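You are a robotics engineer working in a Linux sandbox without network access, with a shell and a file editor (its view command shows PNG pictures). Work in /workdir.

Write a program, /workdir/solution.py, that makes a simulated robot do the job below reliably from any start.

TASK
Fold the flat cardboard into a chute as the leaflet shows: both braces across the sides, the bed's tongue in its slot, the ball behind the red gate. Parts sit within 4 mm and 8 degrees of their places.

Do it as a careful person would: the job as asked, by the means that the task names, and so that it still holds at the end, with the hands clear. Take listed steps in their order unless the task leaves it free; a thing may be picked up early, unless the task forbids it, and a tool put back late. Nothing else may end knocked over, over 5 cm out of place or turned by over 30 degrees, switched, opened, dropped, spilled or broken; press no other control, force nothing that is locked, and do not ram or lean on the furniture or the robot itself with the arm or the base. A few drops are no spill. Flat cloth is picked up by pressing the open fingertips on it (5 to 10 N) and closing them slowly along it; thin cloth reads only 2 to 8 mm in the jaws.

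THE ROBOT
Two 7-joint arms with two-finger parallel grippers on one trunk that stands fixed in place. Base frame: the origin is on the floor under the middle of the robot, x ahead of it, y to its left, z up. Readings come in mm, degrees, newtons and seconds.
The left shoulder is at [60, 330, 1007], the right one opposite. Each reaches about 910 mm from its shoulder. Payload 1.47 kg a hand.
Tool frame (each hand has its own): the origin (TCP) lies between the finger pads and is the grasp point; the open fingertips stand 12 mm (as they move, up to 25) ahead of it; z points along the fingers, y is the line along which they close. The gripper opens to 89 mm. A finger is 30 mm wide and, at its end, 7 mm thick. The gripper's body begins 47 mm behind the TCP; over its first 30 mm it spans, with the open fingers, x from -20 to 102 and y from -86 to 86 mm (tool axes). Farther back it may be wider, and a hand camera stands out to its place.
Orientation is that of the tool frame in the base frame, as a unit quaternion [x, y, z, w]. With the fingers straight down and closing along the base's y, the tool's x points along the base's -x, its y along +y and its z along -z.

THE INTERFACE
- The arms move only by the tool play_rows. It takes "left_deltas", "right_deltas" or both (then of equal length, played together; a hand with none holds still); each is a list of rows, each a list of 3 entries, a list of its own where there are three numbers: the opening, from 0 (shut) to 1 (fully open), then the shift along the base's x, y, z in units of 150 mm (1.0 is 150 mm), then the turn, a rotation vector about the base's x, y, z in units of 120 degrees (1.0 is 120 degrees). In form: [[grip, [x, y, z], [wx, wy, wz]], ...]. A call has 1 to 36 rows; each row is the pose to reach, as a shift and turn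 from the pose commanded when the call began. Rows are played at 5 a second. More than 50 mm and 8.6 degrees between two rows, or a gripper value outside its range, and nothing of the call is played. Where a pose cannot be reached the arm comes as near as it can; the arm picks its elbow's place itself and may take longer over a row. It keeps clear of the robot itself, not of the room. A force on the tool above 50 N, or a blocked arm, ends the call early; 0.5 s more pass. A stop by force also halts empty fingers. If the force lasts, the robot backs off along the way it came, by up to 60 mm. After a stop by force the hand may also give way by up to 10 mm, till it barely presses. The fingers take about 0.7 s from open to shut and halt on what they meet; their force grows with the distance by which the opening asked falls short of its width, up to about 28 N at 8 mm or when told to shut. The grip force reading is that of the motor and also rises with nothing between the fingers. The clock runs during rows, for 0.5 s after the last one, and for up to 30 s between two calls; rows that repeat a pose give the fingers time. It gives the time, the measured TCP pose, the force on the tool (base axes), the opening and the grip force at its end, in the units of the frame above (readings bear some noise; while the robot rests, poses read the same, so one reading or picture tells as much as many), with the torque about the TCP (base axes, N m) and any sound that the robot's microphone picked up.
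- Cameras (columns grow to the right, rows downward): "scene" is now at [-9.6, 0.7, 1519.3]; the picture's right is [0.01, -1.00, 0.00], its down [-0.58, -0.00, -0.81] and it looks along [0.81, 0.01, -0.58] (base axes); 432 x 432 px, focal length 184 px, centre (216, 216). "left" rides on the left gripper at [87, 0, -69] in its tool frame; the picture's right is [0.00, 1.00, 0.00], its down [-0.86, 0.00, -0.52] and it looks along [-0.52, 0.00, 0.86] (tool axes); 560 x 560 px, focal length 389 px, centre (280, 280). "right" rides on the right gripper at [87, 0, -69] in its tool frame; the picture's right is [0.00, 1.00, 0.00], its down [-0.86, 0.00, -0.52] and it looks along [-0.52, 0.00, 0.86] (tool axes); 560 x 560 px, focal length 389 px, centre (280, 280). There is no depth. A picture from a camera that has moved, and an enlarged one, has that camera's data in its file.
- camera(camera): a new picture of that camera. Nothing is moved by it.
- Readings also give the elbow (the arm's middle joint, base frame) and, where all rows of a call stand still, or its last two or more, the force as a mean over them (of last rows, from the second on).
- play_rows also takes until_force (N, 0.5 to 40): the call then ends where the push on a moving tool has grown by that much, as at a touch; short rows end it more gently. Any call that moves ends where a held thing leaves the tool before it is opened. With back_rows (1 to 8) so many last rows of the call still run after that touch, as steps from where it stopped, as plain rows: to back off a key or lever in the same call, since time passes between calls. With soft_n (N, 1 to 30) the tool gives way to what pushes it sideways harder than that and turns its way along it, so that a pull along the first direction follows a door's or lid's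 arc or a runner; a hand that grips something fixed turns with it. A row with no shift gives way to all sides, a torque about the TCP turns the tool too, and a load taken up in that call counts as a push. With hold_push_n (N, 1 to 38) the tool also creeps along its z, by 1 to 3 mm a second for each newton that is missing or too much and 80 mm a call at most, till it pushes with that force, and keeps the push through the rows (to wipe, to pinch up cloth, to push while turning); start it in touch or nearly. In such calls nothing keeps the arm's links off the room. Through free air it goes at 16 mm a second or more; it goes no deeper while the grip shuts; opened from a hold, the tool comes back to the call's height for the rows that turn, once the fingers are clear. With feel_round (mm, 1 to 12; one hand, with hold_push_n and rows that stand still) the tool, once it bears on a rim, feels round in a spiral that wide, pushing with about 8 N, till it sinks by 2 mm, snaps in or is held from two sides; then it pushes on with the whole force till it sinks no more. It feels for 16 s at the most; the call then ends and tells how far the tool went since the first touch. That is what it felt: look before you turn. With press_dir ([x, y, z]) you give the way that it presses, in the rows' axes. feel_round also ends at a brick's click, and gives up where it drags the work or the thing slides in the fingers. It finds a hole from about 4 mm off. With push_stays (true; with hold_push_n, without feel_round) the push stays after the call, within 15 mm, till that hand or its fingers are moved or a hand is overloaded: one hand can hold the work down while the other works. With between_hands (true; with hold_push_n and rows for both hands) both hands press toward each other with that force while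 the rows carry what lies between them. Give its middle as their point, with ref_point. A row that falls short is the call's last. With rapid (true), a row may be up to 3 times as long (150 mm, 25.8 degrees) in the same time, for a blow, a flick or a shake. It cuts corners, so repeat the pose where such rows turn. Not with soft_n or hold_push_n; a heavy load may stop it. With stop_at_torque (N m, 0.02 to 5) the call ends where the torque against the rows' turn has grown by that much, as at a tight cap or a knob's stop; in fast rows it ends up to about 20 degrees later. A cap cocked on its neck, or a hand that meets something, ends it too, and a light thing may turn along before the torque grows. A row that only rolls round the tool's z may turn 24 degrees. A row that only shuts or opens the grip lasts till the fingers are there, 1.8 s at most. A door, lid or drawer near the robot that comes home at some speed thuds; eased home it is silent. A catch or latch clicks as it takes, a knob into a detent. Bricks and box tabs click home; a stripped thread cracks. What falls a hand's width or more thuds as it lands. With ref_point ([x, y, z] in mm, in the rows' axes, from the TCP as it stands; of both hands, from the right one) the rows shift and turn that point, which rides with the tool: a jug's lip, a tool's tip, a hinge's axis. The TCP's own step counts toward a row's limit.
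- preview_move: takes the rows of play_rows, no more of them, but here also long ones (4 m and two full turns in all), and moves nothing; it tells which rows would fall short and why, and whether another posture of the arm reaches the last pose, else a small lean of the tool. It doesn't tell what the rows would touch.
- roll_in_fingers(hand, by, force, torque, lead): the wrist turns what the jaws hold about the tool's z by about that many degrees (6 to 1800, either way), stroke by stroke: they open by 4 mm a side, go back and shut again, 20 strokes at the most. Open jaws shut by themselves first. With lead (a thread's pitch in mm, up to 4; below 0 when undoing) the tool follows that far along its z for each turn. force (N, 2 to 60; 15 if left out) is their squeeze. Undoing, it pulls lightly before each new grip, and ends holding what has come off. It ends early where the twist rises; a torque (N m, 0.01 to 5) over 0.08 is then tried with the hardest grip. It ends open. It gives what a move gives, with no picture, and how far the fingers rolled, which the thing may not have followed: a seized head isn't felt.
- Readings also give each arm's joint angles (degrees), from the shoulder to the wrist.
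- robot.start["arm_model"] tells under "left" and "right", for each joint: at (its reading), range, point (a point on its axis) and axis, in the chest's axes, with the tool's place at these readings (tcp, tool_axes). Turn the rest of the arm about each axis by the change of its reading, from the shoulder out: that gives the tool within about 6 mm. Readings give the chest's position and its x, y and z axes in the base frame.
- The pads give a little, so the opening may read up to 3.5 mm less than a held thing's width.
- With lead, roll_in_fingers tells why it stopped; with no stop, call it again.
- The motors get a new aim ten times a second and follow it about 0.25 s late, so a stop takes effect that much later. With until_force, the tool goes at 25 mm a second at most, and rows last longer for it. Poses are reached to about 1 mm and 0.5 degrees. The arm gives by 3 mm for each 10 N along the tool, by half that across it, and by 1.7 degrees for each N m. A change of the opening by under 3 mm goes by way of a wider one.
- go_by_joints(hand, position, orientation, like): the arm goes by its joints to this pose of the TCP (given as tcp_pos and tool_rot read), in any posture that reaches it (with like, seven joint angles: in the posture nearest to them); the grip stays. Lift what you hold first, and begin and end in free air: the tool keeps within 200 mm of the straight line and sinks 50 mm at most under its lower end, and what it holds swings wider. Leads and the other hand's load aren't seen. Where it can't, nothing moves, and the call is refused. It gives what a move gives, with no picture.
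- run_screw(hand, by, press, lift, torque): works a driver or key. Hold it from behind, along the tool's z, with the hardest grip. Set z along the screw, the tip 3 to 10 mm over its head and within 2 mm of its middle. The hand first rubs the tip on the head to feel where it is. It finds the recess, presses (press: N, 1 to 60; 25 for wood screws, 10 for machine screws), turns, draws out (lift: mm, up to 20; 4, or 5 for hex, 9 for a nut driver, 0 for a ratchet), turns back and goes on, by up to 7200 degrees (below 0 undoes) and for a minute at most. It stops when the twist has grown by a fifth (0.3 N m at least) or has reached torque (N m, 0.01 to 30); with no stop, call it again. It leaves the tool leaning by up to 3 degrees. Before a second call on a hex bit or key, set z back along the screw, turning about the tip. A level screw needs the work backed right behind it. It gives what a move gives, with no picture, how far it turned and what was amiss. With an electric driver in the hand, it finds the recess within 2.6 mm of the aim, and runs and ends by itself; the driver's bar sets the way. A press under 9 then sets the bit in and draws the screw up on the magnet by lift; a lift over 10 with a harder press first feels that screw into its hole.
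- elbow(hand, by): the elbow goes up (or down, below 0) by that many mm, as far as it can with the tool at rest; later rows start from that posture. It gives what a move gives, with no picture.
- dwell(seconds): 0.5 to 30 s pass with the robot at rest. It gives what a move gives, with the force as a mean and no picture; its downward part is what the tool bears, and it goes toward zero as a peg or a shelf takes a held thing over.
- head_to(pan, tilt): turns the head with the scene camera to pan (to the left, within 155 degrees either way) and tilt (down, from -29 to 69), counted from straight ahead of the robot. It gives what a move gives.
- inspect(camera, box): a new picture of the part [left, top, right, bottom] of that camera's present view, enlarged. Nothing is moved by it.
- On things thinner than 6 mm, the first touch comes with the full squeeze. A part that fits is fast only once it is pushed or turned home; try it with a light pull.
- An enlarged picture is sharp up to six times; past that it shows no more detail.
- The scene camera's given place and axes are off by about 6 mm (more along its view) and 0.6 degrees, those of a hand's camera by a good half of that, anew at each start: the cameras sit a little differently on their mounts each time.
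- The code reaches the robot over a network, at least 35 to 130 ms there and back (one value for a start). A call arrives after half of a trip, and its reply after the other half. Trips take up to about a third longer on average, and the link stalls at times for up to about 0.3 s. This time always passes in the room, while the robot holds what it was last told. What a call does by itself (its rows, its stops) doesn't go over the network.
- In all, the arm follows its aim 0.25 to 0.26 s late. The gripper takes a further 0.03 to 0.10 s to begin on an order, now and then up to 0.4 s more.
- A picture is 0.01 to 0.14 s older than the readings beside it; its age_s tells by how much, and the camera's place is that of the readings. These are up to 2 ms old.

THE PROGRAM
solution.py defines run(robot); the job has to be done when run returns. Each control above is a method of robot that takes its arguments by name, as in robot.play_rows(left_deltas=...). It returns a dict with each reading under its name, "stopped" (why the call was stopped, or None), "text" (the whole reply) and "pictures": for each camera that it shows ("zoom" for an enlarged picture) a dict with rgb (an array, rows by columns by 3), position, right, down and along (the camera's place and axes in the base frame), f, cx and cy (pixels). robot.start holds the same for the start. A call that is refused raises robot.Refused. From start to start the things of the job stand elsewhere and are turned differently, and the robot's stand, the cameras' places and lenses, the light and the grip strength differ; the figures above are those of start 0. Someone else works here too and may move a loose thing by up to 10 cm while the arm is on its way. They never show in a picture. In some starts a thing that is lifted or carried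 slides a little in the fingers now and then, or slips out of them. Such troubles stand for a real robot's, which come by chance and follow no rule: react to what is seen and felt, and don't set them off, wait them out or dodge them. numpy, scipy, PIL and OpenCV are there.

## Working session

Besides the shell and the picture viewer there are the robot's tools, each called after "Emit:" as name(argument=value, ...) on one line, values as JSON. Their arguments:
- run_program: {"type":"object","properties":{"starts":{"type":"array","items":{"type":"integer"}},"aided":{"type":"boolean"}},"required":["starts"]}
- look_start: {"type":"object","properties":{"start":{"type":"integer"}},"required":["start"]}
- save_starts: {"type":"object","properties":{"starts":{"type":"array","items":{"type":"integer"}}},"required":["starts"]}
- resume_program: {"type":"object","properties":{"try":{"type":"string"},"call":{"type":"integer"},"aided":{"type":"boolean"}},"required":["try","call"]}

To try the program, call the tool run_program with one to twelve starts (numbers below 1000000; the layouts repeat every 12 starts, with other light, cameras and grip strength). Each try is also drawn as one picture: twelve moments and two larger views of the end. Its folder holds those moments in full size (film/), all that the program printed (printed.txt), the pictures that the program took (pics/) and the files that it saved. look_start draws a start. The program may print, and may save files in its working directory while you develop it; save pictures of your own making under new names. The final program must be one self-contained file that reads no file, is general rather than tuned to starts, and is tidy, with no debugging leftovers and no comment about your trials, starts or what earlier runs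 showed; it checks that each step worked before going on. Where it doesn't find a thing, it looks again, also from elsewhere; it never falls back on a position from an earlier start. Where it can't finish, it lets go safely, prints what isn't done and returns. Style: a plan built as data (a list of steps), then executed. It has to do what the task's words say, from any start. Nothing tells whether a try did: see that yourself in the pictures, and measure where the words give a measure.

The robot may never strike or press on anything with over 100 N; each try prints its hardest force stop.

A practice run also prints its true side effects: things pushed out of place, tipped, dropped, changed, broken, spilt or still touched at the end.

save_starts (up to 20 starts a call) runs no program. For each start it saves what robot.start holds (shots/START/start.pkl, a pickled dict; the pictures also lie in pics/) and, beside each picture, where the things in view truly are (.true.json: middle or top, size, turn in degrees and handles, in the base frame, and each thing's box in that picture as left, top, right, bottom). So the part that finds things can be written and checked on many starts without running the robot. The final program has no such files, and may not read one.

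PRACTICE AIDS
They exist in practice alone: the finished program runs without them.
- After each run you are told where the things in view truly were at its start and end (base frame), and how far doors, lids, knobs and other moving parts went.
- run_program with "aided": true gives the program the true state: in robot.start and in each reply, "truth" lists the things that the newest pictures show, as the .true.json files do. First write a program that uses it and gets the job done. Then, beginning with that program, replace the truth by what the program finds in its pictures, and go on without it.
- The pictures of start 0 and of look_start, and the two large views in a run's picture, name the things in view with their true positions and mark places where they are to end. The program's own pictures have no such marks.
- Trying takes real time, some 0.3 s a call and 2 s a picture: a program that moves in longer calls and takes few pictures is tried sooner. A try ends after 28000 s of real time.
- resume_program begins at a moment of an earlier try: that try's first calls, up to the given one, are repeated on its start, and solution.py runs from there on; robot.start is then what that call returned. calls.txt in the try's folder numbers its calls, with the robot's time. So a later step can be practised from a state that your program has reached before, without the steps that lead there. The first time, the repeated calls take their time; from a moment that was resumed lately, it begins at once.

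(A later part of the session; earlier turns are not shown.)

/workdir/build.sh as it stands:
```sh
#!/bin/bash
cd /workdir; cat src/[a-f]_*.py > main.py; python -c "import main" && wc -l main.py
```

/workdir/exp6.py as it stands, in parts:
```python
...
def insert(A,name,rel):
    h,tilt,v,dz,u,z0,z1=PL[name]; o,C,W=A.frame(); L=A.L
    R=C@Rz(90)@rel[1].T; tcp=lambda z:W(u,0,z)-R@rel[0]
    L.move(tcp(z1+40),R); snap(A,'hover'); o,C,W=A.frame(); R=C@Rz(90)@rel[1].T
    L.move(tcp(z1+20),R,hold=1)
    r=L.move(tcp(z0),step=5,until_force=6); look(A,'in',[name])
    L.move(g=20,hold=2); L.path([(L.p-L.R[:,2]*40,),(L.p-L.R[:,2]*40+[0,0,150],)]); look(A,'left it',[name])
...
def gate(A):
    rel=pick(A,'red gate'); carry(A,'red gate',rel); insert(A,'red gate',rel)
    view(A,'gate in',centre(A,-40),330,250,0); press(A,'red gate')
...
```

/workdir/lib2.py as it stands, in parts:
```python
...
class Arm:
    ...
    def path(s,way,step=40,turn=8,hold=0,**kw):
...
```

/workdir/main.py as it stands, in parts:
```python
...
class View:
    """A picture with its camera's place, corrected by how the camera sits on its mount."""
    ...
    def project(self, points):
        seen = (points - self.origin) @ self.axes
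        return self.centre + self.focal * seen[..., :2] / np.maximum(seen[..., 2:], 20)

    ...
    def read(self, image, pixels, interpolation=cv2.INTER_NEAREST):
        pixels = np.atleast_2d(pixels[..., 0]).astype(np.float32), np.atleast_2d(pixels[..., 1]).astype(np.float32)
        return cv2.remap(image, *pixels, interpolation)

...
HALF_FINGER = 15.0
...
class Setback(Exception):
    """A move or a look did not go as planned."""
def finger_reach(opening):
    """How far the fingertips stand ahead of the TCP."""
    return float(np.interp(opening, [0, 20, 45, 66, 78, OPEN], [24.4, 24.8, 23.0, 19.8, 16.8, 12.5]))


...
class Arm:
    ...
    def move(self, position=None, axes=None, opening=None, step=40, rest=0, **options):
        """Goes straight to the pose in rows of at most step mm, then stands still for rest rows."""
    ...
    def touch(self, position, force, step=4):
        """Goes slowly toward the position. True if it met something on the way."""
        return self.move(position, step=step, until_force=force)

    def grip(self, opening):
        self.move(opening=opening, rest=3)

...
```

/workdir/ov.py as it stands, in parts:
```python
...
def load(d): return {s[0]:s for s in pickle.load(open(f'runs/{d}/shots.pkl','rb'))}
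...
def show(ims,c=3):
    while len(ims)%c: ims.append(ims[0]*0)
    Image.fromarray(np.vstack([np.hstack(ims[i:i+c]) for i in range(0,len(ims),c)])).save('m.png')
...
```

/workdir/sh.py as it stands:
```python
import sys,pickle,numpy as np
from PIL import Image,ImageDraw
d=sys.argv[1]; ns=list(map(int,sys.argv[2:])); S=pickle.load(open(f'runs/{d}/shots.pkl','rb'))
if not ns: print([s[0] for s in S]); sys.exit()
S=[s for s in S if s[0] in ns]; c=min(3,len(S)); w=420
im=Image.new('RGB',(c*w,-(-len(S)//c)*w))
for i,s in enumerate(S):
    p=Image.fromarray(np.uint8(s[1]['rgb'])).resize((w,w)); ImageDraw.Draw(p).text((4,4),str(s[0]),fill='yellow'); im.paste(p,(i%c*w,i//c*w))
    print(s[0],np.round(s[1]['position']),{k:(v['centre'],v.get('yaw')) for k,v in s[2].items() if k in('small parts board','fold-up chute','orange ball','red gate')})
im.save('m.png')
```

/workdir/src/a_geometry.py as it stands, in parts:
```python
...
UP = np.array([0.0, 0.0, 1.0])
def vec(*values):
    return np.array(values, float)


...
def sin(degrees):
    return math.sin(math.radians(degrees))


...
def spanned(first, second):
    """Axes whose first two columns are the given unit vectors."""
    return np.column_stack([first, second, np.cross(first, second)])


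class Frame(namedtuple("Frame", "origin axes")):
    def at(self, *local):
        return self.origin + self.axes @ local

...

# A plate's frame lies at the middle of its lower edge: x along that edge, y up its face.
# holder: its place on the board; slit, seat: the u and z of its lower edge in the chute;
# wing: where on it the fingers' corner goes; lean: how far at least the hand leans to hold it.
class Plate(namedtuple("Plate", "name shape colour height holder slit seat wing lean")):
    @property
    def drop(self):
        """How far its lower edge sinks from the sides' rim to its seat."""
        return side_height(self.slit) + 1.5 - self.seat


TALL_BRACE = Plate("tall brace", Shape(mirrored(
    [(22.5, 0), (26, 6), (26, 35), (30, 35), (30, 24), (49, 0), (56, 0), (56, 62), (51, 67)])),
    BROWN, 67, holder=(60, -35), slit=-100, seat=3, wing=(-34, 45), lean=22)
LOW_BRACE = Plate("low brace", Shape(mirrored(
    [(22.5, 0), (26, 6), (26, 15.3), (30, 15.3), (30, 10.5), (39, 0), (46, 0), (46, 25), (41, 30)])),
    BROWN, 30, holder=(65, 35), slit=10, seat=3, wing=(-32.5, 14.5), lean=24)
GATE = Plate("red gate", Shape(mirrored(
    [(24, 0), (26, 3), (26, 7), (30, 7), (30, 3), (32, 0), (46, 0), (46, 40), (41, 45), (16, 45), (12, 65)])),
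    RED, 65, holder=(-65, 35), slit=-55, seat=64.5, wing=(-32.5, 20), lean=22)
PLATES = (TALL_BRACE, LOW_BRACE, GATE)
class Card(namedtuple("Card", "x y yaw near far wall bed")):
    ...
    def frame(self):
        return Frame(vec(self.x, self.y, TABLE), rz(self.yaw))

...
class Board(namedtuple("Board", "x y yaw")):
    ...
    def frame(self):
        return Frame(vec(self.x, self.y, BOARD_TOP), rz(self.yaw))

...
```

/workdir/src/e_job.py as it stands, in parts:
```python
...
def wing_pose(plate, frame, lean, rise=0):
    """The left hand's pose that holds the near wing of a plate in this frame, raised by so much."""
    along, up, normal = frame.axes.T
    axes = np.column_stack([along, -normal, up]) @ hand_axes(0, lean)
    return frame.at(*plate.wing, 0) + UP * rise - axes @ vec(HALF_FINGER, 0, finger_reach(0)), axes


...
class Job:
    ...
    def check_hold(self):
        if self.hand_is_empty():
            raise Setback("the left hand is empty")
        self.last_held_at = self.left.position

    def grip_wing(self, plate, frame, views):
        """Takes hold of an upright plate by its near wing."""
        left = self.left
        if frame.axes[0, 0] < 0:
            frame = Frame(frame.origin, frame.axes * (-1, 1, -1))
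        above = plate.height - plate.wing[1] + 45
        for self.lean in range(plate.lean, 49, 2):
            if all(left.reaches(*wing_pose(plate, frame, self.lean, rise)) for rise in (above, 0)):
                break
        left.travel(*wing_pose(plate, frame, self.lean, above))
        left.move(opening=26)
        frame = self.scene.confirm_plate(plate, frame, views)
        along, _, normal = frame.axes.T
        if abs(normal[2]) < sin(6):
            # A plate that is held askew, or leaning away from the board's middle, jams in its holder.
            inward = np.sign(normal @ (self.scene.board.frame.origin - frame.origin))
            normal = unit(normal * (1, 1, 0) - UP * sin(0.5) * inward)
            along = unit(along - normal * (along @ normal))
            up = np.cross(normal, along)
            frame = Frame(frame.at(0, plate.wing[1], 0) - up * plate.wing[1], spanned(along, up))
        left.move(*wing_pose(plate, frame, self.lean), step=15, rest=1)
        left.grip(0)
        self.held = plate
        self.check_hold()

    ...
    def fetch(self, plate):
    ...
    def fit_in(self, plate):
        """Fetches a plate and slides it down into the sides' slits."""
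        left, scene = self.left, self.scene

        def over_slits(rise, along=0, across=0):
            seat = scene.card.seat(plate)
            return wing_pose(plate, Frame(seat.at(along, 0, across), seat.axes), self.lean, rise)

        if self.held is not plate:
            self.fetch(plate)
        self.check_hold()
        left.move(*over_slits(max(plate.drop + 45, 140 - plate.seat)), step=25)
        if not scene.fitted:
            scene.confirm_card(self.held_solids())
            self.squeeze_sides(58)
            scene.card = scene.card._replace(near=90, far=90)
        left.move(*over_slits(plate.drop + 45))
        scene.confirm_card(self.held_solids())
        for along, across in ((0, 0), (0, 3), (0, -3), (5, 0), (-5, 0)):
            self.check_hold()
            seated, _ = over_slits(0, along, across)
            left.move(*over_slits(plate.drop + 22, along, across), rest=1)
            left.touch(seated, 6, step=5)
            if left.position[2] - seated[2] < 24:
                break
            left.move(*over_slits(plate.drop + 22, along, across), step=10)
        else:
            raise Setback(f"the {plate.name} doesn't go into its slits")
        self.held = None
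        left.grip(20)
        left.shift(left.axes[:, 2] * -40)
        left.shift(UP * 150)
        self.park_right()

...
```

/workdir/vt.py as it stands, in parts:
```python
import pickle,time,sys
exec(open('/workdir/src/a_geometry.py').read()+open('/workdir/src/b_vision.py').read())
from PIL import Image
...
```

Emit:
run_program(starts=[0], aided=true)

```text
start 0: the program ran to its end; ended at 27 s after 19 calls; force stops 0; side effects: none; picture: runs/057_start0/film.png
truly, at the start (base frame, mm): fold-up chute middle [684.0, 202.0, 741.0], turned -98.0 degrees; tall brace middle [709.0, -68.0, 785.0], turned -2.0 degrees; low brace middle [717.0, 2.0, 767.0], turned -2.0 degrees; red gate middle [587.0, 7.0, 784.0], turned -2.0 degrees; orange ball middle [589.0, -63.0, 771.0], turned -92.0 degrees; fold-up chute near side middle [618.0, 235.0, 741.0], turned to 0.0 degrees (shut 90.0, open 0.0); small parts board middle [651.0, -31.0, 751.0], turned -92.0 degrees; yellow towel middle [625.0, -311.0, 768.0]; fold-up chute back wall middle [707.0, 373.0, 741.0], turned to -0.0 degrees (shut 90.0, open 0.0); fold-up chute far side middle [757.0, 217.0, 741.0], turned to 0.0 degrees (shut 90.0, open 0.0)
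truly, at the end (base frame, mm): fold-up chute middle [684.0, 202.0, 741.0], turned -98.0 degrees; tall brace middle [709.0, -68.0, 785.0], turned -2.0 degrees; red gate middle [587.0, 7.0, 784.0], turned -2.0 degrees; orange ball middle [589.0, -63.0, 771.0], turned -92.0 degrees; small parts board middle [651.0, -31.0, 751.0], turned -92.0 degrees; fold-up chute near side middle [618.0, 235.0, 741.0], turned to 0.0 degrees (shut 90.0, open 0.0); fold-up chute far side middle [757.0, 217.0, 741.0], turned to 0.0 degrees (shut 90.0, open 0.0); fold-up chute back wall middle [707.0, 373.0, 741.0], turned to -0.0 degrees (shut 90.0, open 0.0)
truly, parts that move: fold-up chute near side turns from 90 (shut) to 0 (open) degrees: 0 at the start, 0 to 0 on the way, 0 at the end; fold-up chute back wall turns from 90 (shut) to 0 (open) degrees: -0 at the start, -0 to -0 on the way, -0 at the end; fold-up chute far side turns from 90 (shut) to 0 (open) degrees: 0 at the start, 0 to 0 on the way, 0 at the end
```

```bash
cd /workdir; cat runs/057_start0/log.txt; cat > t2.py <<'E'
from ov import *
ims=[]
for pic,p,ax,op in pickle.load(open('runs/057_start0/grip.pkl','rb')):
    v=M.View(pic,np.zeros(7)); c=v.project(p-ax[:,2]*40); h=130; x0,y0=np.clip(c-h,0,560-2*h).astype(int)
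    im=np.uint8(np.clip((v.rgb[y0:y0+2*h,x0:x0+2*h]/255)**0.6*255,0,255)); z=560/(2*h); im=cv2.resize(im,(560,560),interpolation=cv2.INTER_CUBIC)
    lat=ax[:,0] if abs(ax[0,0])>.7 else ax[:,1]
    for a in range(-80,81,20):
        for b in range(0,121,20):
            q=(v.project(p+ax[:,2]*(M.finger_reach(op)-b)+lat*a)-(x0,y0)+.5)*z
            cv2.circle(im,tuple(np.int32(q)),2,(255,0,0) if a and b else (255,255,0),-1)
    ims.append(im)
show(ims,2)
E
python t2.py
```

```text
  REFUSED go_by_joints was refused: it found no way there; nothing moved
```

View /workdir/m.png

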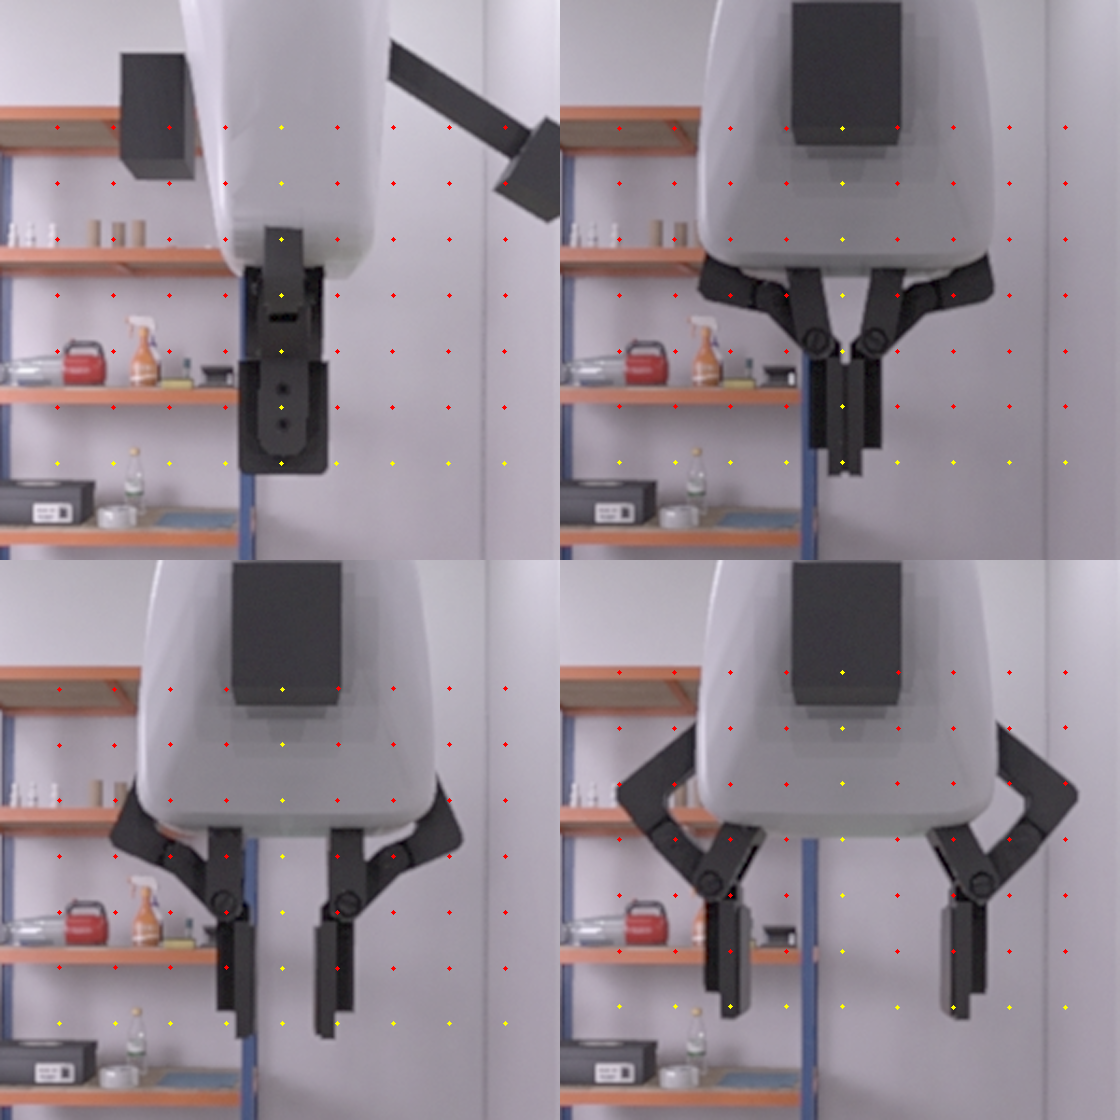

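```bash
cd /workdir; sed -n '/fit the tall brace/,/fit the low brace/p' runs/054_start11/log.txt | cut -c1-150 | head -34; echo; sed -n '/slide the card/,/crease the back/p' runs/054_start8/log.txt | cut -c1-150
```

```text
== #129 t=269 fit the tall brace
  #133 find_board [673.3 -90.3 -8.0]  s0.67 n51
  #133 fit_plate [728.3 -132.4 784.6 0.3 0.3 -0.2 0.0] tall brace err [2.3 -0.4 -0.4] s1.00 n93
  #137 fit_plate [727.5 -130.4 786.5 0.1 -0.0 0.2 0.0] tall brace err [1.5 1.6 1.5] s0.89 n183
  #143 board_rise [672.6 -85.9 -7.7 -2.4]  s1.00 n72
  #147 confirm_card [559.7 233.1 -90.0 69.4 70.0 23.2 -4.0] err [1.7 2.1 0.0 0.7 0.1 1.2 -2.3] s0.97 n226
  #155 confirm_card [561.3 230.9 -89.6 90.7 90.0 24.1 -3.6] err [1.3 0.9 0.4 0.1 0.1 0.9 -1.9] s0.99 n240
  #157 touch left True left [0.5 -0.2 35.6] w2.6
  #160 touch left True left [1.0 0.6 70.6] w2.6
  #163 touch left True left [0.4 0.1 112.7] w2.6
  #166 touch left True left [-0.6 -0.6 34.7] w2.6
  #169 touch left True left [1.2 0.3 36.0] w2.6
fit the tall brace: the tall brace doesn't go into its slits
  #181 observe_card [560.8 231.9 -89.2 73.3 71.7 23.2 -5.1] err [0.8 0.9 -0.2 0.9 0.3 0.9 -3.3] s0.97 n492
  #184 confirm_card [561.3 232.0 -89.2 73.1 71.6 23.6 -4.7] err [1.3 1.0 -0.2 0.7 0.2 1.3 -2.9] s0.97 n245
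  #192 confirm_card [562.6 230.7 -89.1 90.9 90.2 24.6 -4.6] err [1.6 0.7 -0.1 0.3 0.1 1.3 -2.8] s0.97 n238
  #194 touch left True left [-0.0 0.1 38.4] w2.6
  #197 touch left True left [-1.1 -0.9 38.5] w2.6
  #200 touch left True left [1.1 1.1 116.0] w2.6
  #203 touch left True left [0.2 -1.1 66.6] w2.6
  #206 touch left True left [-0.6 0.9 39.2] w2.6
fit the tall brace: the tall brace doesn't go into its slits
  #218 observe_card [562.0 231.5 -88.7 73.3 71.7 23.4 -2.8] err [1.0 1.5 0.3 0.9 0.3 0.5 -1.0] s0.97 n479
  #221 confirm_card [562.8 231.9 -88.7 73.1 71.6 23.8 -3.3] err [1.8 1.9 0.3 0.7 0.2 0.9 -1.5] s0.99 n243
  #229 confirm_card [564.2 230.8 -88.3 90.6 90.3 24.5 -3.6] err [1.2 0.8 0.7 0.2 0.1 0.9 -1.8] s0.98 n239
  #231 touch left True left [1.4 0.0 39.7] w2.6
  #234 touch left True left [0.0 -0.1 110.9] w2.6
  #237 touch left True left [-0.9 -1.4 109.8] w2.6
  #240 touch left True left [-1.1 3.0 14.3] w3.4
  #253 observe_card [564.1 233.5 -88.7 89.5 88.6 24.6 -4.7] err [1.1 1.5 0.3 0.2 0.2 1.6 -2.9] s0.90 n637
  #257 touch left True left [-1.1 0.2 7.5] w0.1
== #258 t=506 fit the low brace

== #21 t=31 slide the cardboard within reach
  #24 confirm_card [600.3 201.0 -108.0 -0.3 0.2 -0.1 0.1] err [-0.7 -1.0 1.0 -0.3 0.2 -0.1 0.1] s1.00 n296
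  #26 touch left True left [0.7 0.5 8.6] w54.9
  #36 observe_card [592.1 224.8 -100.3 0.2 -0.0 -0.1 0.8] err [-0.9 -0.2 0.7 0.2 -0.0 -0.1 0.8] s1.00 n721
slide the cardboard within reach: the check failed
  #39 confirm_card [592.3 224.6 -100.3 -0.1 0.5 -0.1 0.7] err [-0.7 -0.4 0.7 -0.1 0.5 -0.1 0.7] s1.00 n294
  #41 touch left True left [-0.6 0.1 8.8] w54.8
  #51 observe_card [592.9 230.8 -96.9 0.2 -0.2 0.1 -0.2] err [-1.1 -0.2 0.1 0.2 -0.2 0.1 -0.2] s1.00 n727
== #51 t=73 crease the back wall's fold
```

```bash
cd /workdir; cat > t1.py <<'E'
from ov import *
S=load('054_start11')
for n in (143,147,155,184,192,229):
    s=S[n]; t=s[2]['tall brace']; print(n,np.round(s[1]['position']),t['centre'],t['yaw'],t['tilt'],t['foot_top_z'],s[2]['fold-up chute']['centre'])
E
python t1.py; python sh.py 054_start11 143 147 155 >/dev/null
```

```text
143 [ 726. -128.  943.] [726.0, -130.0, 817.0] -8.0 1 [783.0, 850.0] [558.0, 231.0, 741.0]
147 [ 560.  335. 1057.] [560.0, 333.0, 926.0] 0.0 4 [889.0, 964.0] [558.0, 231.0, 741.0]
155 [ 560.  334. 1056.] [560.0, 333.0, 925.0] 0.0 4 [888.0, 963.0] [560.0, 230.0, 742.0]
184 [ 556.  333. 1057.] [556.0, 331.0, 928.0] 1.0 1 [894.0, 963.0] [560.0, 231.0, 741.0]
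192 [ 557.  333. 1057.] [557.0, 331.0, 929.0] 1.0 1 [894.0, 963.0] [561.0, 230.0, 742.0]
229 [ 559.  333. 1056.] [558.0, 332.0, 920.0] 1.0 8 [879.0, 961.0] [563.0, 230.0, 741.0]
```

View /workdir/m.png

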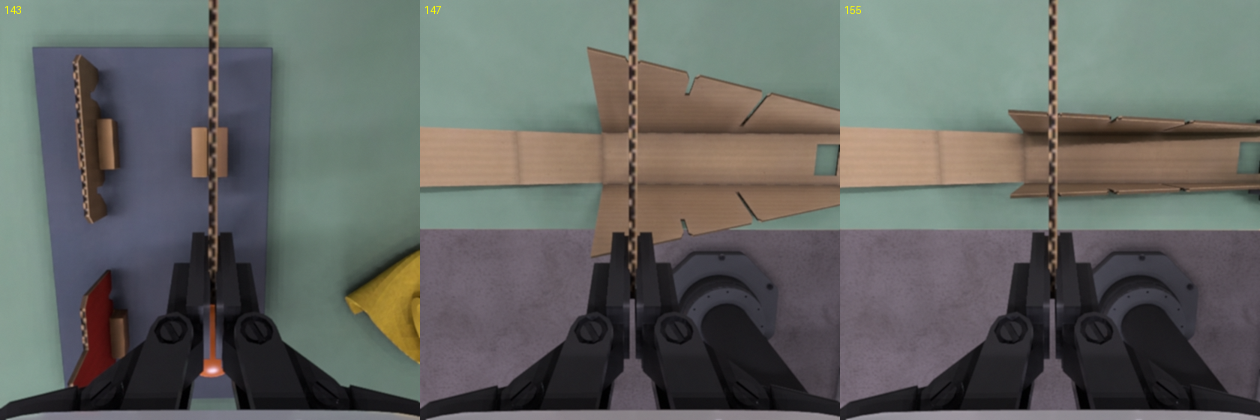

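```bash
cd /workdir; python - <<'E'
def sub(p,a,b,n=1):
    s=open(p).read(); assert s.count(a)>=1,(p,a); open(p,'w').write(s.replace(a,b))
p='src/a_geometry.py'
sub(p,'''# A plate's frame lies at the middle of its lower edge: x along that edge, y up its face.
# holder: its place on the board; slit, seat: the u and z of its lower edge in the chute;
# wing: where on it the fingers' corner goes; lean: how far at least the hand leans to hold it.
class Plate(namedtuple("Plate", "name shape colour height holder slit seat wing lean")):
    @property''','''
class Plate(namedtuple("Plate", "name shape colour height holder slit seat wing lean")):
    """A brace or the gate. Its frame lies at the middle of its lower edge: x along that, y up its face.

    holder: its place on the board; slit, seat: the u and z of its lower edge in the chute;
    wing: how far in and how far down the fingers reach on it; lean: the hand's least lean to hold it.
    """

    @property''')
sub(p,"wing=(-34, 45), lean=22","wing=(-35, 12), lean=20")
sub(p,"wing=(-32.5, 14.5), lean=24","wing=(-32.5, 2.3), lean=20")
sub(p,"wing=(-32.5, 20), lean=22","wing=(-32.5, 3), lean=20")
p='src/e_job.py'
sub(p,'''    return frame.at(*plate.wing, 0) + UP * rise - axes @ vec(HALF_FINGER, 0, finger_reach(0)), axes
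''','''    corner = frame.at(plate.wing[0], plate.wing[1] + 2 * HALF_FINGER * sin(lean), 0)
    return corner + UP * rise - axes @ vec(HALF_FINGER, 0, finger_reach(0)), axes
''')
sub(p,"above = plate.height - plate.wing[1] + 45","above = plate.height - plate.wing[1] + 33")
sub(p,"frame = Frame(frame.at(0, plate.wing[1], 0) - up * plate.wing[1], spanned(along, up))","frame = Frame(frame.at(0, plate.height / 2, 0) - up * plate.height / 2, spanned(along, up))")
sub(p,'''        if self.held is not plate:
            self.fetch(plate)
        self.check_hold()
        left.move(*over_slits(max(plate.drop + 45, 140 - plate.seat)), step=25)
''','''        aloft = max(plate.drop + 45, 140 - plate.seat)
        if self.held is not plate:
            self.fetch(plate)
            left.move(*over_slits(aloft - 30, along=140), step=25)
        self.check_hold()
        left.move(*over_slits(aloft), step=20)
''')
sub(p,'''        for along, across in ((0, 0), (0, 3), (0, -3), (5, 0), (-5, 0)):
            self.check_hold()
            seated, _ = over_slits(0, along, across)
            left.move(*over_slits(plate.drop + 22, along, across), rest=1)
            left.touch(seated, 6, step=5)
            if left.position[2] - seated[2] < 24:
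                break
            left.move(*over_slits(plate.drop + 22, along, across), step=10)
        else:
            raise Setback(f"the {plate.name} doesn't go into its slits")
''','''        along, across, rise = 0, 0, plate.drop + 22
        alongs, acrosses = iter((2.5, -3, 4.5, -6)), iter((2.5, -2.5, 5, -5))
        while True:
            self.check_hold()
            seated, _ = over_slits(0, along, across)
            left.move(*over_slits(rise, along, across), rest=1)
            left.touch(seated, 6, step=5)
            short = left.position[2] - seated[2]
            if short < 24:
                break
            # It stands either on the sides' rim beside the slits, or with its tab on a slit's end.
            rise = short + 10
            left.move(*over_slits(rise, along, across), step=5)
            if short > plate.drop - 10:
                across = next(acrosses, None)
            else:
                along = next(alongs, None)
            if along is None or across is None:
                raise Setback(f"the {plate.name} doesn't go into its slits")
''')
E
./build.sh; cat > solution.py <<'E'
import sys; sys.path.insert(0,'/workdir')
from dev import run
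E
```

```text
1460 main.py
```

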